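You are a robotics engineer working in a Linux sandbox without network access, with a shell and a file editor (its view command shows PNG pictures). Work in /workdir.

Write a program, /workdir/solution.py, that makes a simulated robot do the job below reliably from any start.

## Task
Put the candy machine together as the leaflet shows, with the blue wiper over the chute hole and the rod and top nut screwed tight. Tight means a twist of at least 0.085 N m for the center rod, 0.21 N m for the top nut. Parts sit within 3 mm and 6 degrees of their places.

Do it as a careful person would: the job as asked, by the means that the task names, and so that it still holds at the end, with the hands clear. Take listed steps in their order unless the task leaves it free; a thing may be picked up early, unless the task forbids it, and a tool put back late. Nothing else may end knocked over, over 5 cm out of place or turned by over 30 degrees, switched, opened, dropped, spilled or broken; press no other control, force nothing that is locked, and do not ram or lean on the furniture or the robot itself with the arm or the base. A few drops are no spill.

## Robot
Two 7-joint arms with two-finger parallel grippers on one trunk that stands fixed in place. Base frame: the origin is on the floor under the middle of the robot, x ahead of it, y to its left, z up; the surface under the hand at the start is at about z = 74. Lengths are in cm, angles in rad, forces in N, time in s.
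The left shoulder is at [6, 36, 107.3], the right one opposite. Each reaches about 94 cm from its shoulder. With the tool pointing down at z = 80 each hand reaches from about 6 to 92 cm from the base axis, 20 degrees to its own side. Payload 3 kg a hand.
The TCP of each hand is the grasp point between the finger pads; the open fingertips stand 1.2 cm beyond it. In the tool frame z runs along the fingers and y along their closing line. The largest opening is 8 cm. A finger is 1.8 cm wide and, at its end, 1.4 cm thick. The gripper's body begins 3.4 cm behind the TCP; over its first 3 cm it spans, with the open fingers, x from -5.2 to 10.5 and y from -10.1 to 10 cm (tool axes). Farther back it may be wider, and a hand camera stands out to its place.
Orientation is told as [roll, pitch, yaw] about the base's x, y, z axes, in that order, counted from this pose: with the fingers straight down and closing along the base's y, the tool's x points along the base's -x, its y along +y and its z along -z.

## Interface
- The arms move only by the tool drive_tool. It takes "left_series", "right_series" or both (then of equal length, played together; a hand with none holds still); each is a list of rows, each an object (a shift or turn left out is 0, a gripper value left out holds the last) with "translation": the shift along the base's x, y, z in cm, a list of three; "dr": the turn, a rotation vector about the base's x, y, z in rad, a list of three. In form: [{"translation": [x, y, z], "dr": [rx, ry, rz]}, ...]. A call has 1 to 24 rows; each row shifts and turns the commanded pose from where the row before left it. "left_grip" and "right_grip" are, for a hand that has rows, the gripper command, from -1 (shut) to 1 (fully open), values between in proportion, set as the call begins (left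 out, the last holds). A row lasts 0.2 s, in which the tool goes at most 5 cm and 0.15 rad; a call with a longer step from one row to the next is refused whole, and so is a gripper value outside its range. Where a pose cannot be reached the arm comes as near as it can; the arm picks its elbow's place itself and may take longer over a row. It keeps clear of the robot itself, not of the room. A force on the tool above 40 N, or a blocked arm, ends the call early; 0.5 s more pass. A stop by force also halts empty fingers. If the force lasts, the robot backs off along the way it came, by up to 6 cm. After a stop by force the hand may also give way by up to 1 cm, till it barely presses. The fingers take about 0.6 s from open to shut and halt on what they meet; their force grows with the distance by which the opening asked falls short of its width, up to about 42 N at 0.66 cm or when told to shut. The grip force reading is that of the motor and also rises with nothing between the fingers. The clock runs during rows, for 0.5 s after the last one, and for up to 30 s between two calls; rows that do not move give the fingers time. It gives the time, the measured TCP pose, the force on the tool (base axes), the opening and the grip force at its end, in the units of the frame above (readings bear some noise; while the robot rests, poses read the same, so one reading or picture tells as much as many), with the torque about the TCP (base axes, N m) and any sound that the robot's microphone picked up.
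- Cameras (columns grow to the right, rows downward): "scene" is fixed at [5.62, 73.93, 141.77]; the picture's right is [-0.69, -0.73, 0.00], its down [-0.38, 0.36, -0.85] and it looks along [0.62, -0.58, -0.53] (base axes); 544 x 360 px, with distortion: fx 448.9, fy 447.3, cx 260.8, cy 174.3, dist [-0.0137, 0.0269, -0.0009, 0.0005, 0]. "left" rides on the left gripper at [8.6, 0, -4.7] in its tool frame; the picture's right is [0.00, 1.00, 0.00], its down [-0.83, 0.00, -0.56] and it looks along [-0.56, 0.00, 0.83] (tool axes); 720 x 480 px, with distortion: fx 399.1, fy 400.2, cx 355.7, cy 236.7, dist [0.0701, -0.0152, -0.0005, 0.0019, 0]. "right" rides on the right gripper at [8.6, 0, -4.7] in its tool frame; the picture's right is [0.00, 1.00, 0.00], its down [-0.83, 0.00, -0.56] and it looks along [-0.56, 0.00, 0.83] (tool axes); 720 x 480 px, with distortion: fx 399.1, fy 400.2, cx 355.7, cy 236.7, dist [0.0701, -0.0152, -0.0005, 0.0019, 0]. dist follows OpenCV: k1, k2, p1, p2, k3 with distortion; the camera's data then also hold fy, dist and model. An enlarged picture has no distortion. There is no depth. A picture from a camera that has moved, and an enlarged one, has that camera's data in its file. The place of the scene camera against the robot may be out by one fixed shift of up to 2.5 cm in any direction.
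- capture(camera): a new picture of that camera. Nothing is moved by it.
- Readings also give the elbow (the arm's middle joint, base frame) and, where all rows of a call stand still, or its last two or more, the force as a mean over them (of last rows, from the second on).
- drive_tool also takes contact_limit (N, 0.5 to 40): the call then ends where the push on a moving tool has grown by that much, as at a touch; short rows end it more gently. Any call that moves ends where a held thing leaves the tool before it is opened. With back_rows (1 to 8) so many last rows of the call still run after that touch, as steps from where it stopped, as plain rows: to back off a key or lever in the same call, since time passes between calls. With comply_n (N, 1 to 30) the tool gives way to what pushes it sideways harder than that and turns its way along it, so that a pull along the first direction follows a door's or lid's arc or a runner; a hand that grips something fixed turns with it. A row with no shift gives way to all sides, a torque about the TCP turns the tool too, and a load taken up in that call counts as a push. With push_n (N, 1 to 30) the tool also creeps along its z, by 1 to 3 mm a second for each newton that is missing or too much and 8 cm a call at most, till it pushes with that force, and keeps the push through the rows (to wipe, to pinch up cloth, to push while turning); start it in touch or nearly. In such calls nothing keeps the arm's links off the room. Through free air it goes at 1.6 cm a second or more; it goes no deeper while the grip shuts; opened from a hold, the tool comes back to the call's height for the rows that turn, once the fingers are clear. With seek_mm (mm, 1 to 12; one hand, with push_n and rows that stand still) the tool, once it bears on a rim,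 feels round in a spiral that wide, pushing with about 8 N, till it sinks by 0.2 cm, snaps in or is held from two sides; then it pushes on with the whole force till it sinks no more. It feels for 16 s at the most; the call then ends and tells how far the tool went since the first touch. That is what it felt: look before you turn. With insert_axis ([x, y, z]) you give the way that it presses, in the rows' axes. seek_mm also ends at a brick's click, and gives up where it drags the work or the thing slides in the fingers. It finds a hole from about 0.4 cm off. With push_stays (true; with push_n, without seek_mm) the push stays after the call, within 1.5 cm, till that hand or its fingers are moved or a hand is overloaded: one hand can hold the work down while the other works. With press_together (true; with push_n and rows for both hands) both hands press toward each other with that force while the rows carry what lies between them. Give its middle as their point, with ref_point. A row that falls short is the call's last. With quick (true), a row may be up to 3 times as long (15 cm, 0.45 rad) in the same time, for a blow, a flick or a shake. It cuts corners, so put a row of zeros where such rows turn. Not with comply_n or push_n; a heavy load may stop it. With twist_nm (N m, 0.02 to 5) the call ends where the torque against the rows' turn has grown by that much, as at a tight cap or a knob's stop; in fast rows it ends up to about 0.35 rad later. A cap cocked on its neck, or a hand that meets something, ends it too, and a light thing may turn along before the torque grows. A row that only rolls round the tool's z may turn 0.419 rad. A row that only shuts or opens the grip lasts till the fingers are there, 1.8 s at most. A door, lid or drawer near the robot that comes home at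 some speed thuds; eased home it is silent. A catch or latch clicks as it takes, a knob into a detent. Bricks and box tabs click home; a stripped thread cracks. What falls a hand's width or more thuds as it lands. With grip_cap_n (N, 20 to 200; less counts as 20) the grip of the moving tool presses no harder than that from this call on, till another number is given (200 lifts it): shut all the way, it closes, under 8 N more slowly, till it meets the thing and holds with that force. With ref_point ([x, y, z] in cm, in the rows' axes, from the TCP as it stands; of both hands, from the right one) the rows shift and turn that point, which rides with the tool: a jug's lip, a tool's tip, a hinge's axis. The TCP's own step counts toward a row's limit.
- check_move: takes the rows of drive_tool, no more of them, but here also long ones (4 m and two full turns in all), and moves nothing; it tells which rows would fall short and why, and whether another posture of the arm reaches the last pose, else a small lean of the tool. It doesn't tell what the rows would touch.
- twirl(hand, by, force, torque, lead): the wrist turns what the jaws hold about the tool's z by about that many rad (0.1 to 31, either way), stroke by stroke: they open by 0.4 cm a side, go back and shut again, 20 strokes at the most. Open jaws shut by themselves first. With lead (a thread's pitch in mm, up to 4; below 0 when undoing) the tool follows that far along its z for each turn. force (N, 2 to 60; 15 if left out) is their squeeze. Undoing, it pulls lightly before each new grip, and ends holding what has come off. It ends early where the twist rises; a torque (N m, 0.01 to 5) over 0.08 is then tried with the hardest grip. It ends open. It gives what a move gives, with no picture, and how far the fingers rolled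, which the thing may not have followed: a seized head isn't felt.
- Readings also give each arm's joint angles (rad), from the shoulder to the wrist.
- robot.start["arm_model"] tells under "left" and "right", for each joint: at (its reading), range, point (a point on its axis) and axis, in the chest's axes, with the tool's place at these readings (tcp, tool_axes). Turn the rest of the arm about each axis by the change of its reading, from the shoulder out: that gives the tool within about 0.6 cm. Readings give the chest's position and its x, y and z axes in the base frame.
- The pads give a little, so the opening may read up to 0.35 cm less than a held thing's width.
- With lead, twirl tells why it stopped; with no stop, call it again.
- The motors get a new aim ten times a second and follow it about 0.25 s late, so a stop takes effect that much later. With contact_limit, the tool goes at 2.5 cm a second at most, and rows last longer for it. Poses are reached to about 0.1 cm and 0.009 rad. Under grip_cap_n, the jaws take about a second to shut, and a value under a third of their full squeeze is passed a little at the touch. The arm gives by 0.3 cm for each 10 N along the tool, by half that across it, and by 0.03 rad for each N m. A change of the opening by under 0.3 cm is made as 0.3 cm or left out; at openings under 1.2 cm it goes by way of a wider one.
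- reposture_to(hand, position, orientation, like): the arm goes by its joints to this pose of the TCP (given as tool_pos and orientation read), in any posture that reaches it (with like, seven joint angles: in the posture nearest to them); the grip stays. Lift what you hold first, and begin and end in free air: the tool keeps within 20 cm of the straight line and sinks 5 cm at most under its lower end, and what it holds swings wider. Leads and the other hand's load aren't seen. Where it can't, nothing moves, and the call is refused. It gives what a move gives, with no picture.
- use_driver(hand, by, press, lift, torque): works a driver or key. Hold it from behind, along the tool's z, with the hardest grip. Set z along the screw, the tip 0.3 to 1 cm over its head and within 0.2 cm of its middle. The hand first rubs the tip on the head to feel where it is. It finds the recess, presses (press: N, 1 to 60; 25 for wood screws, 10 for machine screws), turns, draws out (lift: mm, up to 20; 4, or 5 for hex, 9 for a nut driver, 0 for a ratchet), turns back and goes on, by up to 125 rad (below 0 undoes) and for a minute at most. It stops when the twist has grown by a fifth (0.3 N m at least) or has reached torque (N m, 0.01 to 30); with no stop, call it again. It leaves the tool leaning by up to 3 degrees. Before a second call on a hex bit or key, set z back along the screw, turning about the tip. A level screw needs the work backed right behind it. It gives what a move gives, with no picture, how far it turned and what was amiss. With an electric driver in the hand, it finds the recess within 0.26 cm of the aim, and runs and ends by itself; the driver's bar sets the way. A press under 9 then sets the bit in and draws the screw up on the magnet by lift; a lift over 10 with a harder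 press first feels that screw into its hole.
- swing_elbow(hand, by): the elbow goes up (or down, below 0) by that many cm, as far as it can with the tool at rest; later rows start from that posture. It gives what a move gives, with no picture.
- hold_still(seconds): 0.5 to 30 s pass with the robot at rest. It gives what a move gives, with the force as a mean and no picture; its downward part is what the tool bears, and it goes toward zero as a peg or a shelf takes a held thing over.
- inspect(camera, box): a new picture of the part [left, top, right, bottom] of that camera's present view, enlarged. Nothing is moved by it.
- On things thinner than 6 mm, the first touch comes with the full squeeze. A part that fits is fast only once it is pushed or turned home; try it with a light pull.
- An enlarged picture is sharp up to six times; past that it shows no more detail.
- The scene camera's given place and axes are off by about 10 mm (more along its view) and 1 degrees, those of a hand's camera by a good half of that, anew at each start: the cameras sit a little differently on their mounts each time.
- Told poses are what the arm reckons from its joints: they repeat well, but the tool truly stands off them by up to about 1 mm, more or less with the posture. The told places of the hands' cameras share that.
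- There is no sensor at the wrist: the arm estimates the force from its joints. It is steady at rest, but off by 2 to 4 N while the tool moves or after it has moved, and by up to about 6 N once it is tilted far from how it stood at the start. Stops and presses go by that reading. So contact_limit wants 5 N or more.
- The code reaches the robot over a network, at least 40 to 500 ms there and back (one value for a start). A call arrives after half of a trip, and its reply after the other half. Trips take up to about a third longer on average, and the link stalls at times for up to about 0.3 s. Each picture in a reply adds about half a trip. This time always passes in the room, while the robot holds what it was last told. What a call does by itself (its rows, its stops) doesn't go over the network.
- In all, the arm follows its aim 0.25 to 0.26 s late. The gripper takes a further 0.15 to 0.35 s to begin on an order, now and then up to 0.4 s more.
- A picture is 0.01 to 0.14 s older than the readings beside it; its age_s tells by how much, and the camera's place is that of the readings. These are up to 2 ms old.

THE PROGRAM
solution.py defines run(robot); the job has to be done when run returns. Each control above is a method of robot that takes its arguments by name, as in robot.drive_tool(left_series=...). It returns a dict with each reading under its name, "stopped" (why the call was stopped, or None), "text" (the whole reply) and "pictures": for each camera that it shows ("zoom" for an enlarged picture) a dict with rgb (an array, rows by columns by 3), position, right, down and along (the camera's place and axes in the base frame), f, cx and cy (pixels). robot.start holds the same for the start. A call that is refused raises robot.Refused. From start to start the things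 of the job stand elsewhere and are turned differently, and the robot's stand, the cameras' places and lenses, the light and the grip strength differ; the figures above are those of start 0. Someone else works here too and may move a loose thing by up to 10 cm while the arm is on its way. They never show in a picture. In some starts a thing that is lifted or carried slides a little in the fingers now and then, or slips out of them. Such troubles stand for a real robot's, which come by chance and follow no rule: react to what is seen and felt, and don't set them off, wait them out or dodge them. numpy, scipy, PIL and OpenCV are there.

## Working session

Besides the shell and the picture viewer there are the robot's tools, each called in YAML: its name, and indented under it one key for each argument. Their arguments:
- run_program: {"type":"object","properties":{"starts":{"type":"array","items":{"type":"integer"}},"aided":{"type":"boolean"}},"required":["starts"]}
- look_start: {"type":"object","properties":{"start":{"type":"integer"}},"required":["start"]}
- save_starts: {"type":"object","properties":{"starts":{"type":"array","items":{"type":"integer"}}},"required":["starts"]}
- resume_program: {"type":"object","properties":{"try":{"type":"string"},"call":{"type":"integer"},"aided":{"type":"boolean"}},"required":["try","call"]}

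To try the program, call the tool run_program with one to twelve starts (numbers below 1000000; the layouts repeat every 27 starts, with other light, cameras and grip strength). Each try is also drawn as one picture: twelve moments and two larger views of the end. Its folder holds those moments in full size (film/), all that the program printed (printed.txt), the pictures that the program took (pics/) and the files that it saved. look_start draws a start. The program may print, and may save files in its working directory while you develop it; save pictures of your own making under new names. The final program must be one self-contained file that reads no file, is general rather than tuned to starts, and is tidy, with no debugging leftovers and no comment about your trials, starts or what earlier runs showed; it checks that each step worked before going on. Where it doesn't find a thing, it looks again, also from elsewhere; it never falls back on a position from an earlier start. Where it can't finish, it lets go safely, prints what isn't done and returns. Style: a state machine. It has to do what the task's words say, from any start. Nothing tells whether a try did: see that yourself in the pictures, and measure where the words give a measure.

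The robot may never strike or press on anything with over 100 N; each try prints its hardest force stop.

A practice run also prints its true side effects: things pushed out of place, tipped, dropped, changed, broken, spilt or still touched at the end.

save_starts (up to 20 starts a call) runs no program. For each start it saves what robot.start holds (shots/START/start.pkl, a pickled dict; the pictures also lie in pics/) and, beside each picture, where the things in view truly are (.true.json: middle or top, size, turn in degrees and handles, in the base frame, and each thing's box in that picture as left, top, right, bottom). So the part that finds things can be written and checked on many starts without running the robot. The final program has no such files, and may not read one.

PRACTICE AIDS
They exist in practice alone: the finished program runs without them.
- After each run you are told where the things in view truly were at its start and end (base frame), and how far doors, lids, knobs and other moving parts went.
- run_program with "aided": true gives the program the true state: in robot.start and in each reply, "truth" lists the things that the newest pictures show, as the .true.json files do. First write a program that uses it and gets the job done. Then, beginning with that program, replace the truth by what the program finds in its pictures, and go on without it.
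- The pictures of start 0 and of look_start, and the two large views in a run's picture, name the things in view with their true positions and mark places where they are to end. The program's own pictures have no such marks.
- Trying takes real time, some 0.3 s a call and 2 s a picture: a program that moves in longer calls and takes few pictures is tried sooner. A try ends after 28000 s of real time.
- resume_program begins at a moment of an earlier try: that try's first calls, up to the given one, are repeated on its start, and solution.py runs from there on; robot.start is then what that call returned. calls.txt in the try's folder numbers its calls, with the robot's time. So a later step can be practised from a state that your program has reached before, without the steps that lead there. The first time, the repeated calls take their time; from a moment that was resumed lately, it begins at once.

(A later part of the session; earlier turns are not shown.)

```bash
cd /workdir; awk '/== PICK gear/{f=1} f{print} /== FIND gear/{exit}' runs/022_start35/log.txt | cut -c1-250
```

```text
== PICK gear call 126 t=160
 > pick gear
 > reach_round gear
    r drive1 right_grip=0.0 c127 t=170 at [ 81.74 -28.46  91.25] w=4.00 g=0 F=[ 0.4  0.9 -0.6] M=[-0.26 -0.14  0.1 ] off [ 0.02 -0.05 -0.02]  
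    r drive18  c129 t=174 at [ 77.53 -26.31  83.62] w=4.00 g=0 F=[ 0.1  1.3 -0.2] M=[-0.1  -0.12  0.15] off [-0.    0.02 -0.08]  
    r go True [ 77.5 -26.3  83.7] lean 20 yaw 73 off 0.09 swing 8 j=[ 0.1  1.   0.1  1.2 -0.4  1.2 -0.9]
  refine gear v[25] s=0.90 [ 76.892 -28.29   74.875] lean 0.2@-3 yaw 13.0 d [ 0.015 -0.01  -0.092] r [-0.1 -0.2 -0. ] (0.2s)
    r drive10 contact_limit=7.0 c132 t=178 at [ 77.09 -27.79  79.39] w=4.00 g=0 F=[ 0.9  2.8 -0.6] M=[-0.26 -0.11  0.11] off [0.03 0.02 0.  ]  
    r drive3 contact_limit=7.0 c133 t=180 at [ 76.98 -28.09  78.7 ] w=4.00 g=0 F=[-0.5  2.7 -0.7] M=[-0.25 -0.28  0.16] off [ 0.02 -0.04 -0.03]  
    r drive3 contact_limit=7.0 c134 t=181 at [ 76.93 -28.17  78.31] w=4.00 g=0 F=[1.  1.6 0.8] M=[-0.07 -0.07  0.14] off [ 0.01 -0.02  0.01]  
    r drive3 contact_limit=7.0 c135 t=182 at [ 76.87 -28.27  77.98] w=4.00 g=0 F=[0.7 1.8 0.4] M=[-0.14 -0.09 -0.02] off [-0.02 -0.01  0.  ]  
    r drive1 right_grip=-1.0 grip_cap_n=40 c136 t=183 at [ 76.87 -28.26  77.99] w=2.14 g=25 F=[0.5 1.7 0.7] M=[-0.12 -0.08 -0.01] off [-0.02 -0.    0.01]  
 > lift_clear
    r drive5 contact_limit=15 c137 t=185 at [ 76.92 -28.29  79.49] w=2.14 g=25 F=[ 2.1  1.7 -0.9] M=[-0.12 -0.11  0.02] off [ 0.03 -0.03  0.01]  
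    r drive4  c138 t=186 at [ 77.17 -27.28  83.32] w=2.14 g=26 F=[ 0.   2.7 -0.7] M=[-0.39 -0.11  0.21] off [-0.04  0.    0.02]  
  refine gear v[26] s=0.86 [ 77.211 -27.343  80.209] lean 0.1@-50 yaw 13.0 d [ 0.019 -0.033  0.003] r [ 0.1 -0.1 -0.1] (0.1s)
  search gear v[26] s=0.86 [ 77.211 -27.343  80.212] lean 0.2@-61 yaw 12.9 d [ 0.019 -0.034  0.006] r [ 0.1 -0.1 -0.1] (0.7s)
== FIT gear call 140 t=187
 > carry
    r drive20  c142 t=193 at [78.85  5.14 94.  ] w=2.14 g=25 F=[ 0.9  0.1 -1.3] M=[ 0.09 -0.06 -0.02] off [ 0.01  0.02 -0.03]  
    r swing_elbow {'by': 20} c143 t=194 at [78.85  5.13 93.98] w=2.14 g=25 F=[ 1.3  2.1 -1.4] M=[-0.14  0.08 -0.11] stopped=None | []
    r drive1  c144 t=195 at [78.84  5.13 94.1 ] w=2.14 g=26 F=[ 1.5  1.2 -1.3] M=[-0.03  0.14 -0.1 ] off [0.   0.01 0.07]  
    r go True [78.8  5.1 94. ] lean 20 yaw 180 off 0.07 swing 25 j=[ 0.3  1.   0.4  1.  -0.6  0.9 -2.3]
 > aim
    r drive1 contact_limit=7.0 c145 t=196 at [78.84  5.13 94.08] w=2.14 g=25 F=[ 1.6  1.3 -1.3] M=[-0.05  0.15 -0.09] off [0.   0.01 0.05]  
  refine gear v[27] s=0.84 [78.874  5.12  90.988] lean 0.1@64 yaw 120.0 d [ 0.01  -0.009  0.01 ] r [ 0.  -0.  -0.1] (0.1s)
  search gear v[27] s=0.84 [78.874  5.12  90.988] lean 0.1@62 yaw 120.0 d [ 0.01  -0.009  0.01 ] r [ 0.  -0.  -0.1] (0.7s)
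  search machine v[28] s=0.81 [79.038  5.042 73.992] lean 0.1@76 yaw -178.7 d [ 0.17  -0.084  0.066] r [-0.1  0.   1.4] (1.0s)
  refine machine v[28, 29] s=0.80 [79.046  5.025 74.008] lean 0.2@99 yaw -179.6 d [ 0.177 -0.101  0.082] r [-0.2 -0.   0.4] (0.4s)
  refine machine v[28, 29] s=0.81 [79.042  5.023 74.008] lean 0.2@92 yaw -179.2 d [ 0.004 -0.019  0.016] r [-0.1 -0.  -0.5] (0.4s)
 > lower
    r drive7 contact_limit=7.0 c152 t=204 at [78.9   5.06 90.8 ] w=2.14 g=25 F=[ 0.7  0.3 -0.9] M=[-0.05 -0.02  0.01] off [-0.05 -0.02  0.  ]  
    r drive3 contact_limit=7.0 c153 t=206 at [79.06  5.05 90.1 ] w=2.14 g=26 F=[ 1.5  0.4 -1.4] M=[-0.12  0.07 -0.07] off [ 0.04 -0.05  0.  ]  
    r drive4 contact_limit=7.0 c154 t=207 at [79.    5.09 89.68] w=2.14 g=26 F=[ 0.9  1.6 -0.8] M=[-0.24 -0.09  0.1 ] off [ 0.03 -0.03  0.03]  
    r drive3 contact_limit=7.0 c155 t=208 at [79.    5.11 89.34] w=2.14 g=26 F=[ 0.   2.2 -0.9] M=[-0.38 -0.17 -0.04] off [0.02 0.   0.04]  
    r drive8 contact_limit=7.0 c156 t=210 at [79.05  5.13 88.65] w=2.14 g=25 F=[ 0.8  1.6 -1.2] M=[-0.17  0.02  0.03] off [0.07 0.02 0.05]  
    r drive15 contact_limit=7.0 c157 t=214 at [79.03  5.12 84.42] w=2.14 g=25 F=[ 0.8 -1.2  0.9] M=[ 0.16 -0.09  0.22] off [0.05 0.01 0.17]  
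    r drive19 contact_limit=7.0 c158 t=217 at [79.01  5.12 84.4 ] w=2.14 g=25 F=[ 1.7  1.1 -1.3] M=[-0.01 -0.04  0.11] off [0.03 0.01 1.07] STOP stopped in row 13 (right hand): TOUCH 
    r drive2 push_n=8 seek_mm=3 insert_axis=[0, 0, -1] c159 t=232 at [79.19  4.76 84.32] w=2.14 g=25 F=[ 1.8  1.3 -0.4] M=[-0.03 -0.02  0.1 ] off [ 0.18 -0.36 -0.08] STOP stopped in row 2 (right hand): it sank and bears again, or is held from two sid
!! TROUBLE the gear does not go down into its seat
== RECOVER gear call 159 t=232
 > withdraw
 > withdraw
    r swing_elbow {'by': 20} c160 t=234 at [79.2   4.74 84.33] w=2.14 g=25 F=[ 0.7  2.1 -0.4] M=[-0.02 -0.1   0.15] stopped=None | []
    r drive1 right_grip=-1.0 c161 t=234 at [79.2   4.74 84.33] w=2.14 g=25 F=[ 0.7  1.4 -0.7] M=[-0.02 -0.12  0.15] off [0. 0. 0.]  
 > lift_clear
    r drive20 contact_limit=15 c162 t=239 at [79.19  4.72 94.11] w=2.14 g=25 F=[ 1.6  1.3 -1.3] M=[0.03 0.   0.07] off [-0.01 -0.02  0.01]  
 > find_machine
 > measure_machine
    r drive23  c164 t=244 at [ 40.98 -34.01 112.29] w=2.12 g=24 F=[-0.5  2.9  0.2] M=[-0.37 -0.29  0.1 ] off [-0.03 -0.01  0.  ]  
    r go True [ 41.  -34.  112.3] lean 11 yaw 25 off 0.03 swing 1 j=[ 0.1 -0.5 -0.   2.4 -0.1  1.4 -0.3]
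    l drive10  c166 t=247 at [ 68.28  13.33 111.08] w=8.00 g=0 F=[-4.1 -0.5 -0.7] M=[-0.01 -0.36 -0.07] off [ 0.03 -0.02  0.07]  
    l go True [ 68.2  13.3 111. ] lean 4 yaw -45 off 0.08 swing 1 j=[ 0.3  0.4  0.1  1.4 -0.1  1.4 -0.4]
  search machine v[31] s=0.78 [79.121  4.783 73.927] lean 0.2@99 yaw 177.0 d [ 0.082 -0.281 -0.081] r [-0.2 -0.  -3.4] (1.2s)
    l drive12  c172 t=254 at [74.52  3.01 96.27] w=8.00 g=0 F=[-1.5  2.7  0.5] M=[-0.33 -0.15  0.02] off [-0.04 -0.04 -0.03]  
    l go True [74.6  3.  96.3] lean 4 yaw 30 off 0.06 swing 3 j=[ 0.5  0.9 -0.1  1.1  0.1  1.3  0.9]
  refine machine v[31, 32] s=0.76 [79.084  4.824 73.972] lean 0.1@29 yaw 176.9 d [-0.038  0.042  0.045] r [-0.1  0.1 -0.1] (0.4s)
== FIT gear call 174 t=255
 > carry
    l drive14  c176 t=259 at [ 41.01  34.01 112.28] w=8.00 g=0 F=[-2.2 -0.2  0.1] M=[-0.03 -0.27 -0.02] off [ 0.    0.01 -0.01]  
    l go True [ 41.   34.  112.3] lean 11 yaw -25 off 0.01 swing 6 j=[ 0.3 -0.5 -0.2  2.4 -0.2  1.4 -0.2]
    SOUND ['heard: thud']
!! TROUBLE the gear slipped out of the fingers
== RECOVER gear call 178 t=262
 > withdraw
 > withdraw
    r drive1 right_grip=-0.625 c179 t=263 at [ 54.85 -19.83 105.63] w=1.50 g=0 F=[ 0.7  1.5 -1.3] M=[-0.18 -0.26  0.18] off [-0.01 -0.02  0.03]  
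    r drive6 contact_limit=14.0 c180 t=266 at [ 54.74 -19.45 111.6 ] w=1.50 g=0 F=[ 0.3  0.5 -0.4] M=[-0.25 -0.26 -0.05] off [-0.04 -0.02  0.01]  
 > find_machine
 > measure_machine
    r drive7  c182 t=268 at [ 70.24  -5.51 111.6 ] w=1.50 g=0 F=[-0.8  2.5 -0.1] M=[-0.29 -0.32  0.01] off [-0.03  0.01 -0.01]  
    r go True [ 70.3  -5.5 111.6] lean 4 yaw 60 off 0.03 swing 1 j=[ 0.4  0.6  0.   1.1 -0.1  1.5 -0.6]
  search machine v[34] s=0.77 [79.229  4.891 74.003] lean 0.2@-103 yaw 176.7 d [0.145 0.067 0.031] r [ 0.2 -0.  -0.3] (1.0s)
    r drive12  c188 t=275 at [ 40.99 -33.99 112.31] w=1.50 g=0 F=[-0.5  2.4  0.3] M=[-0.35 -0.36  0.1 ] off [-0.02  0.01  0.02]  
    r go True [ 41.  -34.  112.3] lean 11 yaw 25 off 0.03 swing 4 j=[ 0.3 -0.5 -0.1  2.4 -0.1  1.4 -0.3]
    l drive13  c190 t=278 at [74.76  6.93 96.38] w=8.00 g=0 F=[-3.8 -2.4 -1.4] M=[ 0.18 -0.33 -0.02] off [-0.01 -0.05  0.  ]  
    l go True [74.8  7.  96.4] lean 4 yaw -45 off 0.05 swing 3 j=[ 0.4  0.8 -0.1  1.1  0.   1.3 -0.4]
  refine machine v[34, 35] s=0.60 [79.115  4.803 74.083] lean 0.1@32 yaw 176.8 d [-0.114 -0.088  0.08 ] r [-0.1  0.1  0.2] (0.4s)
== FIND gear call 192 t=279
```

```bash
cd /workdir; echo 27; awk '/== PICK gear/{f=1} f{print} /== RECOVER gear/{exit}' runs/022_start27/log.txt | cut -c1-200 | tail -9;  awk '/== BRING_OUT nut/{f=1} f{print} /== RECOVER nut call 608/{exit}' runs/022_start27/log.txt | grep -v -E "search|recognise" | cut -c1-200; echo 43;  awk '/== PICK wiper/{f=1} f{print} /== PICK wiper/{k++; if(k==2) exit}' runs/022_start43/log.txt | cut -c1-200 | tail -32
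```

```text
27
  refine gear v[25] s=0.86 [ 59.263 -18.502  74.943] lean 0.2@-99 yaw -25.1 d [0.055 0.02  0.065] r [ 0.2 -0.   0.2] (0.2s)
    l drive9 contact_limit=7.0 c135 t=174 at [ 59.26 -18.51  79.52] w=4.00 g=0 F=[0.8 1.2 0.8] M=[-0.13  0.09 -0.11] off [ 0.01  0.01 -0.02]  
    l drive3 contact_limit=7.0 c136 t=176 at [ 59.26 -18.48  78.81] w=4.00 g=0 F=[-1.1  1.5 -0.2] M=[-0.15 -0.03 -0.03] off [ 0.02  0.04 -0.03]  
    l drive3 contact_limit=7.0 c137 t=177 at [ 59.26 -18.52  78.37] w=4.00 g=0 F=[-0.5  0.9  1.3] M=[-0.06 -0.04 -0.08] off [ 0.02  0.03 -0.02]  
    l drive3 contact_limit=7.0 c138 t=178 at [ 59.25 -18.51  78.03] w=4.00 g=0 F=[0.2 0.7 0.4] M=[-0.07  0.02 -0.03] off [ 0.01  0.03 -0.01]  
    l drive1 left_grip=-1.0 grip_cap_n=40 c139 t=179 at [ 59.25 -18.51  78.04] w=2.13 g=31 F=[-0.1  0.3 -0.6] M=[-0.05  0.06 -0.05] off [ 0.01  0.03 -0.  ]  
 > lift_clear
!! TROUBLE the gear slipped out of the fingers
== RECOVER gear call 140 t=181
== BRING_OUT nut call 527 t=826
 > pick nut
 > reach_round nut
    r drive1 right_grip=0.1499999999999999 c528 t=835 at [ 40.92 -34.   112.32] w=4.60 g=0 F=[-1.7  0.3  0.6] M=[ 0.04 -0.41  0.08] off [-0.1   0.01  0.01]  
    l drive12  c530 t=838 at [ 41.02  33.76 112.35] w=2.44 g=0 F=[-1.2  2.7  0.8] M=[-0.23  0.   -0.08] off [ 0.   -0.23  0.04]  
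    l go True [ 41.   34.  112.3] lean 11 yaw -25 off 0.23 swing 2 j=[ 0.2 -0.5 -0.1  2.4 -0.1  1.4 -0.3]
    r drive20  c532 t=843 at [78.83 -1.21 82.1 ] w=4.60 g=0 F=[-3.7  0.  -0.8] M=[ 0.19 -0.52 -0.13] off [-0.15 -0.06 -0.01]  
    r go True [79.  -1.2 82.1] lean 14 yaw 139 off 0.16 swing 3 j=[ 0.4  1.1  0.1  1.1  0.   0.7 -2. ]
  refine nut v[69] s=0.96 [80.135  0.293 74.004] lean 0.2@101 yaw 0.7 d [ 0.013  0.005 -0.033] r [-0.1  0.1 -0. ] (0.1s)
    r drive10 contact_limit=7.0 c535 t=847 at [79.59 -0.28 77.75] w=4.60 g=0 F=[-3.3  0.8  0.6] M=[-0.06 -0.51 -0.17] off [-0.12  0.05  0.04]  
    r drive3 contact_limit=7.0 c536 t=848 at [79.84 -0.21 77.01] w=4.60 g=0 F=[-2.4  0.   1.9] M=[ 0.08 -0.41 -0.09] off [-0.09  0.03 -0.02]  
    r drive3 contact_limit=7.0 c537 t=850 at [79.85 -0.22 76.94] w=4.60 g=0 F=[-3.9 -0.5  5.8] M=[-0.06 -0.29 -0.11] off [-0.14 -0.06  0.34]  
    r drive4 contact_limit=7.0 c538 t=851 at [79.85 -0.24 76.92] w=4.58 g=0 F=[-1.7 -0.2  2.6] M=[ 0.12 -0.1  -0.06] off [-0.24 -0.23  0.66] STOP stopped in row 4 (right hand): TOUCH 
!! TROUBLE the hand touched something on its way to the nut
== RECOVER nut call 538 t=851
 > withdraw
 > withdraw
    r drive1 right_grip=0.52 c539 t=852 at [79.84 -0.26 77.12] w=6.03 g=0 F=[1.5 1.  4.4] M=[ 0.03  0.07 -0.13] off [-0.01 -0.02  0.2 ]  
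    r drive6 contact_limit=14.0 c540 t=856 at [78.88 -1.34 82.58] w=6.08 g=0 F=[-3.6 -0.2  0. ] M=[ 0.22 -0.4  -0.16] off [-0.05 -0.09 -0.18]  
 > find_machine
 > measure_machine
    r drive20  c542 t=860 at [ 40.93 -34.06 112.15] w=6.08 g=0 F=[-0.4  0.3  1.9] M=[ 0.07 -0.06  0.06] off [-0.09 -0.05 -0.16]  
    r go True [ 41.  -34.  112.3] lean 11 yaw 25 off 0.19 swing 3 j=[ 0.2 -0.5 -0.1  2.4 -0.1  1.4 -0.3]
    l drive9  c544 t=863 at [ 64.4   17.86 111.17] w=2.44 g=0 F=[-0.7  1.7 -1.3] M=[-0.13  0.05  0.14] off [ 0.12 -0.01  0.04]  
    l go True [ 64.3  17.9 111.1] lean 4 yaw -45 off 0.13 swing 1 j=[ 0.3  0.2  0.   1.7 -0.   1.3 -0.5]
    l drive9  c554 t=875 at [ 41.11  34.   112.29] w=2.44 g=0 F=[-2.7  0.7 -0.5] M=[-0.06 -0.12 -0.08] off [ 0.09  0.01 -0.02]  
    l go True [ 41.   34.  112.3] lean 11 yaw -25 off 0.09 swing 1 j=[ 0.2 -0.5 -0.1  2.4 -0.1  1.4 -0.3]
    r drive13  c556 t=878 at [ 66.91   2.82 103.87] w=6.08 g=0 F=[-1.9  0.1  0.1] M=[ 0.24 -0.26  0.1 ] off [-0.11  0.02 -0.19]  
    r go True [ 67.    2.8 104.1] lean 4 yaw 45 off 0.22 swing 4 j=[ 0.5  0.7  0.1  1.2 -0.1  1.4 -0.2]
  refine machine v[71, 74] s=0.46 [75.075  9.956 73.953] lean 0.1@10 yaw -160.2 d [ 0.104 -0.106 -0.181] r [-0.   0.1 -0.1] (0.5s)
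== FIND nut call 558 t=879
 > find_again nut
 > find_at_seat nut
    r drive13  c560 t=884 at [ 40.91 -34.04 112.14] w=6.08 g=0 F=[-0.4  0.9  0.9] M=[ 0.01  0.02 -0.01] off [-0.11 -0.03 -0.17]  
    r go True [ 41.  -34.  112.3] lean 11 yaw 25 off 0.20 swing 4 j=[ 0.2 -0.5 -0.1  2.4 -0.1  1.4 -0.3]
    l drive11  c562 t=886 at [ 72.47  12.12 114.37] w=2.44 g=0 F=[0.3 1.7 0.3] M=[-0.13  0.01 -0.11] off [ 0.1   0.01 -0.04]  
    l go True [ 72.4  12.1 114.4] lean 4 yaw -45 off 0.11 swing 2 j=[ 0.3  0.6  0.1  1.  -0.1  1.6 -0.4]
    l drive12  c566 t=891 at [ 70.03   6.57 113.58] w=2.44 g=0 F=[ 0.6  2.7 -0.5] M=[-0.2   0.13 -0.23] off [0.11 0.04 0.01]  
    l go True [ 69.9   6.5 113.6] lean 6 yaw 30 off 0.12 swing 2 j=[ 0.5  0.5 -0.1  1.3 -0.   1.3  1. ]
  <lambda> nut v[75, 76] s=0.34 [ 74.636  11.046 100.5  ] lean 9.3@-27 yaw -162.4  (2.5s)
    l drive6  c570 t=897 at [ 70.25  -0.14 101.56] w=2.44 g=0 F=[ 0.2  2.3 -0.9] M=[-0.12  0.24  0.11] off [0.1  0.02 0.02]  
    l go True [ 70.2  -0.2 101.5] lean 4 yaw -0 off 0.10 swing 2 j=[0.5 0.7 0.  1.1 0.  1.3 0.5]
    l drive24  c574 t=904 at [ 80.03   0.7  103.29] w=2.44 g=0 F=[ 1.   2.2 -0.5] M=[-0.26  0.07 -0.13] off [ 0.07 -0.03 -0.  ]  
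    l go True [ 80.    0.7 103.3] lean 24 yaw -165 off 0.07 swing 18 j=[ 0.3  0.8  0.3  1.1 -0.6  1.  -2.1]
 > find_part nut
    l drive6  c578 t=907 at [80.85  0.5  91.95] w=2.44 g=0 F=[ 0.3  2.9 -0.2] M=[-0.31  0.11  0.02] off [ 0.11  0.03 -0.06]  
    l swing_elbow {'by': 20} c579 t=909 at [80.86  0.49 91.98] w=2.44 g=0 F=[0.5 1.9 0.6] M=[-0.23  0.19  0.04] stopped=None | []
    l drive1  c580 t=910 at [80.73  0.47 92.08] w=2.44 g=0 F=[ 1.6  2.4 -2.2] M=[-0.29  0.18 -0.06] off [-0.01 -0.    0.07]  
    l go True [80.7  0.5 92. ] lean 14 yaw 165 off 0.07 swing 28 j=[ 0.2  1.   0.4  1.  -0.5  1.  -2.8]
    l drive35  c585 t=919 at [ 41.01  33.98 112.3 ] w=2.44 g=0 F=[-0.8  1.9  0.6] M=[-0.2  -0.12  0.01] off [-0.01 -0.01 -0.01]  
    l go True [ 41.   34.  112.3] lean 11 yaw -25 off 0.02 swing 13 j=[-0.4 -0.6  0.4  2.4  0.1  1.4 -0.5]
    r drive14  c587 t=923 at [75.44 -4.78 89.37] w=6.08 g=0 F=[-2.5  0.2  0.5] M=[-0.02 -0.47 -0.07] off [-0.08 -0.01 -0.22]  
    r go True [75.5 -4.8 89.6] lean 6 yaw 45 off 0.24 swing 1 j=[ 0.4  0.8  0.   1.3  0.   0.9 -0.4]
== CHOOSE nut call 589 t=924
== BRING_OUT nut call 589 t=924
 > pick nut
 > reach_round nut
    r drive1 right_grip=0.1499999999999999 c590 t=941 at [75.45 -4.81 89.38] w=4.58 g=0 F=[-2.4  0.2  0.5] M=[-0.02 -0.46 -0.07] off [-0.07 -0.04 -0.21]  
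    r drive15  c592 t=945 at [78.79 -1.05 81.85] w=4.58 g=0 F=[-2.4  0.5  0.2] M=[ 0.06 -0.36  0.07] off [-0.06 -0.04 -0.16]  
    r swing_elbow {'by': 20} c593 t=946 at [78.79 -1.05 81.88] w=4.58 g=0 F=[-1.8  0.5  0.6] M=[ 0.18 -0.19 -0.19] stopped=None | []
    r drive1  c594 t=947 at [78.87 -0.99 81.97] w=4.58 g=0 F=[-2.1 -1.6  0.9] M=[ 0.28 -0.23 -0.11] off [ 0.02  0.02 -0.04]  
    r go True [78.8 -1.  82. ] lean 13 yaw 142 off 0.05 swing 4 j=[ 0.4  1.1  0.1  1.1 -0.   0.7 -2. ]
  refine nut v[81] s=0.96 [80.133  0.325 73.983] lean 0.0@5 yaw -1.0 d [-0.034 -0.034  0.054] r [-0.5  0.1 -0. ] (0.1s)
    r drive9 contact_limit=7.0 c597 t=951 at [79.69 -0.44 77.72] w=4.58 g=0 F=[-1.9  0.7  0.5] M=[-0.01 -0.41 -0.07] off [-0.02  0.02  0.02]  
    r drive3 contact_limit=7.0 c598 t=952 at [79.83 -0.36 77.05] w=4.58 g=0 F=[-3.4 -0.4  1. ] M=[ 0.1  -0.51 -0.03] off [-0.03  0.03  0.03]  
    r drive4 contact_limit=7.0 c599 t=954 at [79.95 -0.28 76.58] w=4.58 g=0 F=[-2.9 -1.6  0.5] M=[ 0.23 -0.43 -0.06] off [-0.01  0.06  0.  ]  
    r drive3 contact_limit=7.0 c600 t=955 at [79.96 -0.31 76.18] w=4.58 g=0 F=[-3.4 -1.2  1.2] M=[ 0.23 -0.47 -0.02] off [-0.06  0.02 -0.06]  
    r drive1 right_grip=-1.0 grip_cap_n=40 c601 t=956 at [79.97 -0.29 76.22] w=2.70 g=31 F=[-2.9 -0.8  1.9] M=[ 0.21 -0.38 -0.05] off [-0.05  0.04 -0.02]  
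 > lift_clear
    r drive5 contact_limit=15 c602 t=958 at [80.01 -0.34 77.7 ] w=2.70 g=31 F=[-2.6 -0.4 -0.3] M=[ 0.19 -0.36  0.01] off [-0.01 -0.01 -0.04]  
    r drive4  c603 t=959 at [79.38 -0.71 81.62] w=2.70 g=31 F=[-2.6 -0.2  0.9] M=[ 0.14 -0.47 -0.11] off [-0.05 -0.01 -0.04]  
  refine nut v[82] s=0.22 [79.561 -0.093 79.403] lean 0.3@-14 yaw -1.0 d [0.021 0.006 0.021] r [ 0.2  0.2 -0.1] (0.0s)
== SET_DOWN nut call 605 t=960
 > set_down
    SOUND ['heard: thud']
!! TROUBLE the nut slipped out of the fingers
== RECOVER nut call 608 t=970
43
!! TROUBLE the wiper slipped out of the fingers
== RECOVER wiper call 231 t=322
 > withdraw
 > withdraw
    r drive1 right_grip=-0.625 c232 t=323 at [ 70.63 -19.4   90.84] w=1.51 g=0 F=[-1.3  1.5 -0.7] M=[-0.23 -0.07 -0.29] off [ 0.    0.01 -0.02]  
    r drive7 contact_limit=14.0 c233 t=326 at [ 68.18 -16.51  95.62] w=1.51 g=0 F=[-0.1  1.2 -1.9] M=[-0.16 -0.26 -0.2 ] off [-0.05  0.01  0.08]  
 > find_machine
 > measure_machine
    r drive17  c235 t=330 at [ 40.89 -34.03 112.35] w=1.51 g=0 F=[-2.  -1.  -0.7] M=[ 0.2  -0.09  0.14] off [-0.11 -0.03  0.04]  
    r go True [ 41.  -34.  112.3] lean 11 yaw 25 off 0.12 swing 0 j=[ 0.1 -0.5 -0.   2.4 -0.1  1.4 -0.3]
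    l drive10  c237 t=333 at [ 68.07  13.68 110.81] w=4.78 g=0 F=[-0.8 -1.9 -1.8] M=[ 0.29 -0.07 -0.22] off [-0.09 -0.01 -0.06]  
    l go True [ 68.2  13.7 110.9] lean 4 yaw -45 off 0.11 swing 6 j=[ 0.1  0.4  0.3  1.4 -0.1  1.4 -0.4]
  search machine v[44] s=0.72 [79.002  5.183 73.905] lean 0.2@54 yaw -179.8 d [-0.011 -0.032 -0.137] r [-0.1  0.1  0.3] (1.2s)
    l drive12  c243 t=341 at [74.25  3.26 96.1 ] w=4.78 g=0 F=[-2.  -1.5 -2. ] M=[ 0.1  -0.18 -0.03] off [-0.04 -0.04 -0.01]  
    l go True [74.3  3.3 96.1] lean 4 yaw 30 off 0.06 swing 4 j=[ 0.4  0.8  0.1  1.1 -0.   1.3  1. ]
  refine machine v[44, 45] s=0.68 [79.023  5.166 74.01 ] lean 0.2@74 yaw 179.9 d [ 0.02  -0.017  0.105] r [-0.1  0.  -0.2] (0.6s)
== FIND wiper call 245 t=342
 > find_again wiper
    l drive14  c247 t=347 at [ 40.89  34.03 112.27] w=4.78 g=0 F=[-1.8 -3.  -1.5] M=[ 0.43 -0.21 -0.21] off [-0.11  0.03 -0.04]  
    l go True [ 41.   34.  112.3] lean 11 yaw -25 off 0.12 swing 1 j=[ 0.1 -0.5 -0.   2.4 -0.1  1.4 -0.3]
    r drive9  c249 t=349 at [ 65.77 -22.84 103.31] w=1.51 g=0 F=[-2.9 -0.2 -2.4] M=[-0.02 -0.11  0.28] off [-0.02  0.06 -0.03]  
    r go True [ 65.8 -22.9 103.3] lean 14 yaw 30 off 0.07 swing 2 j=[ 0.2  0.4  0.1  1.6 -0.1  1.4 -0.2]
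    r drive20  c253 t=355 at [ 76.48 -20.23 103.38] w=1.51 g=0 F=[-1.8  0.  -1.5] M=[0.02 0.04 0.02] off [-0.   -0.02  0.04]  
    r go True [ 76.5 -20.2 103.3] lean 14 yaw 165 off 0.04 swing 11 j=[-0.1  0.5  0.4  1.6 -0.4  0.9 -2.4]
 > find_part wiper
    r drive4  c257 t=359 at [ 68.78 -26.34  96.89] w=1.51 g=0 F=[-0.6  0.9 -1.2] M=[0.1  0.2  0.09] off [-0.05 -0.02  0.01]  
    r go True [ 68.8 -26.3  96.9] lean 4 yaw 165 off 0.05 swing 8 j=[-0.2  0.4  0.4  1.9 -0.2  0.8 -2.6]
    r drive14  c261 t=364 at [ 60.15 -32.38  96.9 ] w=1.51 g=0 F=[ 0.8  1.1 -2.1] M=[-0.04  0.25 -0.03] off [-0.04 -0.04  0.02]  
    r go True [ 60.2 -32.3  96.9] lean 4 yaw 75 off 0.06 swing 2 j=[-0.1  0.1  0.2  2.2 -0.1  0.9 -1.1]
  recognise wiper v[48, 49] s=0.90 [ 65.31  -25.74   75.017] lean 13.2@179 yaw 163.0  (3.8s)
== CHOOSE wiper call 263 t=365
== PICK wiper call 263 t=365
```

```bash
cd /workdir; cat exp/full2.py; for n in 53 33; do echo "#### $n"; awk '/== SCREW rod/{f=1} f{print} /== RECOVER rod/{exit}' runs/022_start$n/log.txt | grep -E "drive(2|1)[0-9]|drive[5-9]|go |TROUBLE" | cut -c1-210 | sed -n '1,4p;16,60p' | cut -c5- ; done
```

```text
SPARE_TRAVEL=0.2
_screw=Worker.screw
def screw(self,part):
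    t=part.thread; part.thread=t._replace(twist=9)
    try: h=_screw(self,part)
    finally: part.thread=t
    part.tight=True; return h
Worker.screw=screw
#### 53
r drive23  c298 t=409 at [ 41.   -34.01 112.29] w=3.19 g=0 F=[1.5 0.8 0. ] M=[-0.06  0.22  0.02] off [-0.01 -0.01  0.  ]  
r go True [ 41.  -34.  112.3] lean 11 yaw 25 off 0.01 swing 4 j=[-0.1 -0.5  0.1  2.4  0.   1.4 -0.4]
l drive13  c300 t=413 at [ 73.96   5.28 100.39] w=3.21 g=0 F=[ 0.  -0.7 -0.5] M=[ 0.08 -0.03  0.06] off [-0.08  0.06 -0.11]  
l go True [ 74.    5.2 100.5] lean 0 yaw -0 off 0.15 swing 5 j=[ 0.3  0.7  0.1  1.2 -0.1  1.2  0.5]
l drive24 twist_nm=0.4 c333 t=501 at [73.97  5.2  94.13] w=1.38 g=30 F=[-0.2 -0.5  0. ] M=[0.04 0.18 0.04] off [-0.11  0.07 -0.09]  
l drive25  c336 t=508 at [74.04  5.18 94.14] w=2.38 g=0 F=[ 0.8  0.3 -0.7] M=[-0.17  0.08  0.1 ] off [-0.04  0.05 -0.08]  
l drive24 twist_nm=0.4 c338 t=515 at [73.96  5.22 94.08] w=1.38 g=30 F=[ 0.6 -0.9 -0.3] M=[0.11 0.14 0.11] off [-0.12  0.09 -0.09]  
l drive25  c341 t=522 at [74.01  5.27 94.07] w=2.38 g=0 F=[ 0.9 -0.5 -0.4] M=[ 0.01  0.08 -0.04] off [-0.07  0.14 -0.1 ]  
l drive24 twist_nm=0.4 c343 t=530 at [74.01  5.2  94.03] w=1.38 g=30 F=[ 0.2 -0.4 -1.2] M=[0.02 0.03 0.11] off [-0.07  0.07 -0.08]  
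l drive25  c346 t=537 at [74.    5.19 94.05] w=2.40 g=0 F=[ 0.  -0.7 -0.7] M=[0.21 0.02 0.08] off [-0.08  0.06 -0.06]  
l drive24 twist_nm=0.4 c348 t=544 at [74.01  5.17 94.  ] w=1.35 g=29 F=[ 1.3 -0.1 -0.4] M=[-0.03  0.13  0.09] off [-0.07  0.04 -0.06]  
l drive25  c351 t=551 at [74.08  5.24 93.97] w=2.35 g=0 F=[ 1.  -0.5 -0.7] M=[0.03 0.   0.14] off [ 0.    0.11 -0.09]  
l drive24 twist_nm=0.4 c353 t=558 at [73.98  5.22 93.93] w=1.40 g=30 F=[-1.3 -0.2  0.5] M=[ 0.02 -0.13 -0.03] off [-0.1   0.09 -0.08]  
l drive25  c356 t=565 at [74.02  5.15 93.91] w=2.40 g=0 F=[ 0.8  0.6 -1.3] M=[-0.07  0.09  0.06] off [-0.06  0.02 -0.1 ]  
l drive24 twist_nm=0.4 c358 t=572 at [73.96  5.22 93.89] w=1.38 g=30 F=[-5.5 -0.9  0.5] M=[0.12 0.11 0.04] off [-0.12  0.09 -0.06]  
l drive25  c361 t=580 at [73.97  5.17 93.9 ] w=2.38 g=0 F=[ 0.8 -0.7 -1.1] M=[0.   0.07 0.05] off [-0.11  0.04 -0.05]  
l drive24 twist_nm=0.4 c376 t=604 at [74.01  5.22 93.91] w=1.38 g=30 F=[ 1.3 -0.7  0.4] M=[-0.04  0.16  0.27] off [-0.07  0.09 -0.03]  
l drive25  c379 t=612 at [74.01  5.22 93.83] w=2.40 g=0 F=[ 0.9 -0.7 -1.5] M=[ 0.05  0.13 -0.01] off [-0.07  0.09 -0.11]  
l drive24 twist_nm=0.4 c394 t=635 at [74.03  5.39 93.89] w=1.38 g=30 F=[-1.2  2.1 -0.9] M=[-0.04  0.    0.19] off [-0.05  0.26 -0.05]  
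l drive25  c397 t=642 at [74.    5.13 93.83] w=2.38 g=0 F=[ 1.1 -0.5 -1.6] M=[0.08 0.25 0.07] off [-0.08  0.   -0.11]  
l drive24 twist_nm=0.4 c412 t=668 at [74.55  5.48 93.93] w=0.00 g=24 F=[ 6.4  0.9 -2.4] M=[ 0.05 -0.01  0.17] off [ 0.47  0.35 -0.01] STOP stopped in row 21 (left hand): the held thing left the tool 
l drive21  c414 t=674 at [73.92  4.99 94.06] w=2.40 g=0 F=[ 0.9  0.5 -0.7] M=[-0.04  0.14  0.  ] off [-0.16 -0.14  0.12]  
l drive24 twist_nm=0.4 c429 t=695 at [74.31  5.19 94.01] w=0.00 g=23 F=[ 2.8 -2.9 -1.4] M=[-0.03  0.21  0.09] off [0.23 0.06 0.07] STOP stopped in row 5 (left hand): the held thing left the tool 
l drive5  c431 t=698 at [74.02  5.31 93.99] w=2.40 g=0 F=[-0.1 -0.8 -0.1] M=[ 0.04 -0.04 -0.09] off [-0.06  0.18  0.05]  
ROUBLE the fingers missed the rod
#### 33
r drive27  c291 t=469 at [ 41.02 -34.01 112.25] w=3.15 g=0 F=[-0.2 -1.2 -0.2] M=[ 0.05 -0.1   0.07] off [ 0.01 -0.02 -0.04]  
r go True [ 41.  -34.  112.3] lean 11 yaw 25 off 0.05 swing 0 j=[ 0.1 -0.5  0.   2.4 -0.1  1.4 -0.3]
l drive14  c293 t=473 at [ 77.52  -0.44 100.37] w=3.19 g=0 F=[ 0.3 -0.3  0. ] M=[ 0.06  0.04 -0.11] off [-0.05 -0.02 -0.02]  
l go True [ 77.6  -0.4 100.4] lean 16 yaw 23 off 0.06 swing 10 j=[ 0.4  0.8  0.2  1.  -0.4  1.1  1.1]
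l drive13 twist_nm=0.4 c321 t=539 at [79.02  0.13 94.45] w=1.36 g=31 F=[-1.5 -2.6 -0.1] M=[ 0.37 -0.17  0.11] off [-0.03  0.01 -0.01]  
l drive14  c323 t=544 at [79.05  0.18 94.46] w=2.36 g=0 F=[-2.3 -0.9 -0.3] M=[0.27 0.   0.04] off [-0.    0.06  0.  ]  
l drive13 twist_nm=0.4 c325 t=550 at [79.02  0.13 94.46] w=1.35 g=31 F=[-2.4 -0.2  0.9] M=[ 0.24 -0.18  0.06] off [-0.03  0.01  0.03]  
l drive14  c327 t=555 at [79.02  0.17 94.41] w=2.35 g=0 F=[-2.9 -2.9  0.8] M=[ 0.39 -0.02 -0.12] off [-0.03  0.05 -0.02]  
l drive13 twist_nm=0.4 c329 t=562 at [79.01  0.16 94.42] w=1.35 g=31 F=[-1.7 -3.8  1.9] M=[ 0.72 -0.09  0.04] off [-0.04  0.04  0.02]  
l drive14  c331 t=567 at [79.02  0.21 94.39] w=2.35 g=0 F=[-0.6 -1.7 -0.3] M=[ 0.32  0.04 -0.02] off [-0.03  0.09 -0.01]  
l drive13 twist_nm=0.4 c333 t=573 at [79.02  0.16 94.38] w=1.40 g=31 F=[-1.1 -2.4  0.1] M=[ 0.36 -0.07  0.12] off [-0.03  0.04  0.01]  
l drive14  c335 t=578 at [79.02  0.18 94.32] w=2.40 g=0 F=[-1.2 -1.4 -0.3] M=[ 0.23 -0.1  -0.19] off [-0.03  0.06 -0.05]  
l drive13 twist_nm=0.4 c337 t=584 at [79.02  0.2  94.33] w=1.35 g=31 F=[-4.  -2.1  0.2] M=[ 0.28 -0.4   0.12] off [-0.03  0.08 -0.01]  
l drive14  c339 t=589 at [78.99  0.14 94.34] w=2.35 g=0 F=[-2.4 -1.2  1.3] M=[ 0.19 -0.13  0.  ] off [-0.06  0.02 -0.  ]  
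l drive13 twist_nm=0.4 c341 t=596 at [79.01  0.23 94.33] w=1.34 g=31 F=[-2.9  0.2 -0.6] M=[ 0.19 -0.28  0.03] off [-0.04  0.11  0.02]  
l drive14  c343 t=601 at [79.03  0.19 94.26] w=2.44 g=0 F=[-2.   0.1  0.6] M=[ 0.08 -0.02 -0.02] off [-0.02  0.07 -0.05]  
l drive13 twist_nm=0.4 c345 t=607 at [79.03  0.19 94.28] w=1.36 g=31 F=[-4.  -2.3  1.6] M=[ 0.28 -0.42  0.23] off [-0.02  0.07 -0.  ]  
l drive14  c347 t=612 at [79.04  0.15 94.28] w=2.36 g=0 F=[-1.8 -0.9 -0.2] M=[ 0.12 -0.03  0.05] off [-0.01  0.03 -0.  ]  
l drive13 twist_nm=0.4 c349 t=618 at [79.04  0.19 94.28] w=1.36 g=32 F=[-3.2 -3.4  2.4] M=[ 0.5  -0.16  0.07] off [-0.01  0.07  0.03]  
l drive14  c351 t=622 at [79.08  0.18 94.24] w=2.36 g=0 F=[-1.4 -1.6 -0.8] M=[ 0.3  -0.18 -0.07] off [ 0.03  0.06 -0.01]  
l drive13 twist_nm=0.4 c353 t=629 at [79.03  0.14 94.25] w=1.36 g=31 F=[-0.8 -4.8  2. ] M=[ 0.15 -0.23  0.06] off [-0.02  0.02  0.03]  
l drive14  c355 t=634 at [78.97  0.18 94.18] w=2.36 g=0 F=[-1.7 -2.5  0.8] M=[0.26 0.06 0.11] off [-0.08  0.06 -0.04]  
l drive13 twist_nm=0.4 c357 t=640 at [79.    0.2  94.18] w=1.38 g=31 F=[-3.3 -2.1  2.9] M=[ 0.18 -0.33  0.2 ] off [-0.05  0.08 -0.02]  
l drive14  c359 t=644 at [78.96  0.16 94.19] w=2.38 g=0 F=[-1.6 -0.5  0.3] M=[0.14 0.13 0.01] off [-0.09  0.04 -0.01]  
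l drive13 twist_nm=0.4 c361 t=649 at [79.    0.22 94.2 ] w=1.33 g=31 F=[-3.3 -3.7  2.2] M=[ 0.39 -0.37  0.05] off [-0.05  0.1   0.03]  
l drive14  c363 t=654 at [79.06  0.2  94.16] w=2.43 g=0 F=[-0.7  0.9  2.4] M=[-0.14  0.01  0.19] off [ 0.01  0.08 -0.01]  
l drive13 twist_nm=0.4 c365 t=659 at [79.03  0.16 94.15] w=1.37 g=31 F=[-0.5 -1.6  0.9] M=[ 0.33 -0.08  0.18] off [-0.02  0.04  0.01]  
l drive14  c367 t=664 at [79.06  0.16 94.07] w=2.37 g=0 F=[-1.3  0.4  2.1] M=[-0.07 -0.05  0.06] off [ 0.01  0.04 -0.07]  
l drive13 twist_nm=0.4 c369 t=671 at [79.03  0.17 94.03] w=1.38 g=32 F=[-2.8 -1.9  0.7] M=[ 0.42 -0.07  0.08] off [-0.02  0.05 -0.08]  
l drive14  c371 t=676 at [79.02  0.17 94.04] w=2.38 g=0 F=[-1.  -0.7  0.4] M=[ 0.43 -0.03  0.06] off [-0.03  0.05 -0.07]  
l drive13 twist_nm=0.4 c373 t=681 at [79.04  0.17 94.07] w=1.37 g=31 F=[-2.6 -2.5  1.2] M=[ 0.32 -0.13  0.21] off [-0.01  0.05 -0.01]  
l drive14  c375 t=686 at [79.02  0.12 94.04] w=2.37 g=0 F=[-3.2  0.4  1.1] M=[-0.06 -0.11 -0.04] off [-0.03 -0.   -0.04]  
l drive13 twist_nm=0.4 c390 t=708 at [79.03  0.17 94.02] w=1.36 g=30 F=[-4.2 -0.4  1.4] M=[ 0.17 -0.5   0.1 ] off [-0.02  0.05 -0.03]  
l drive14  c392 t=713 at [79.04  0.2  94.03] w=2.36 g=0 F=[-1.6 -3.1  1. ] M=[ 0.41 -0.15  0.11] off [-0.01  0.08 -0.02]  
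l drive13 twist_nm=0.4 c407 t=736 at [79.09  0.21 94.05] w=1.34 g=31 F=[1.8 0.1 2.3] M=[ 0.37 -0.13  0.38] off [0.04 0.09 0.02]  
l drive14  c409 t=741 at [79.04  0.14 94.06] w=2.44 g=0 F=[-1.2 -0.3  1.1] M=[ 0.12 -0.1  -0.14] off [-0.01  0.02  0.03]  
l drive13 twist_nm=0.4 c424 t=763 at [79.13  0.17 94.06] w=1.35 g=30 F=[-2.4 -0.9  0.4] M=[-0.03 -0.39  0.07] off [0.08 0.05 0.03] STOP stopped in row 12 (left hand): the torque grew by the amount asked 
l drive12  c426 t=768 at [79.    0.11 94.03] w=2.35 g=0 F=[-1.7 -1.1  0.8] M=[0.1  0.08 0.12] off [-0.05 -0.01 -0.  ]  
l drive13 twist_nm=0.4 c441 t=791 at [79.17  0.3  94.07] w=1.34 g=31 F=[3.7 0.5 1.5] M=[ 0.33 -0.21  0.27] off [0.12 0.18 0.04]  
l drive14  c443 t=797 at [79.06  0.12 93.98] w=2.44 g=0 F=[-2.  -0.2 -0.2] M=[0.09 0.   0.02] off [ 0.01 -0.   -0.05]  
l drive13 twist_nm=0.4 c458 t=819 at [79.11  0.37 94.07] w=1.32 g=31 F=[-0.4  0.9  1.6] M=[ 0.41 -0.24  0.21] off [0.06 0.25 0.04] STOP stopped in row 12 (left hand): the torque grew by the amount asked 
l drive12  c460 t=824 at [79.03  0.09 94.1 ] w=2.42 g=0 F=[-2.6 -1.5  0.7] M=[ 0.29 -0.25 -0.09] off [-0.02 -0.03  0.07]  
l drive13 twist_nm=0.4 c475 t=848 at [79.35  0.26 94.11] w=1.34 g=31 F=[ 8.5 -1.2  0.7] M=[ 0.21 -0.25  0.08] off [0.3  0.14 0.08]  
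l drive14  c477 t=854 at [79.03  0.07 93.95] w=2.44 g=0 F=[-1.9 -0.6  1.6] M=[ 0.2  -0.09  0.17] off [-0.02 -0.05 -0.08]  
l drive13 twist_nm=0.4 c492 t=878 at [79.08  0.24 94.07] w=1.32 g=31 F=[-0.3 -0.3  1. ] M=[ 0.27 -0.14 -0.01] off [0.03 0.12 0.04] STOP stopped in row 8 (left hand): the torque grew by the amount asked 
l drive8  c494 t=881 at [79.04  0.1  94.  ] w=2.42 g=0 F=[-3.  -0.8  1.3] M=[ 0.21 -0.01 -0.08] off [-0.01 -0.02 -0.03]  
l drive13 twist_nm=0.4 c509 t=906 at [79.09 -0.13 94.07] w=1.34 g=31 F=[ 3.  -8.   1.7] M=[ 0.46 -0.27  0.21] off [ 0.04 -0.25  0.04]  
l drive14  c511 t=912 at [78.94 -0.29 94.2 ] w=2.52 g=3 F=[-1.8 -6.4  1.9] M=[-0.03  0.06 -0.03] off [-0.11 -0.41  0.17]  
ROUBLE row 1 steps farther than a row can; nothing moved
```

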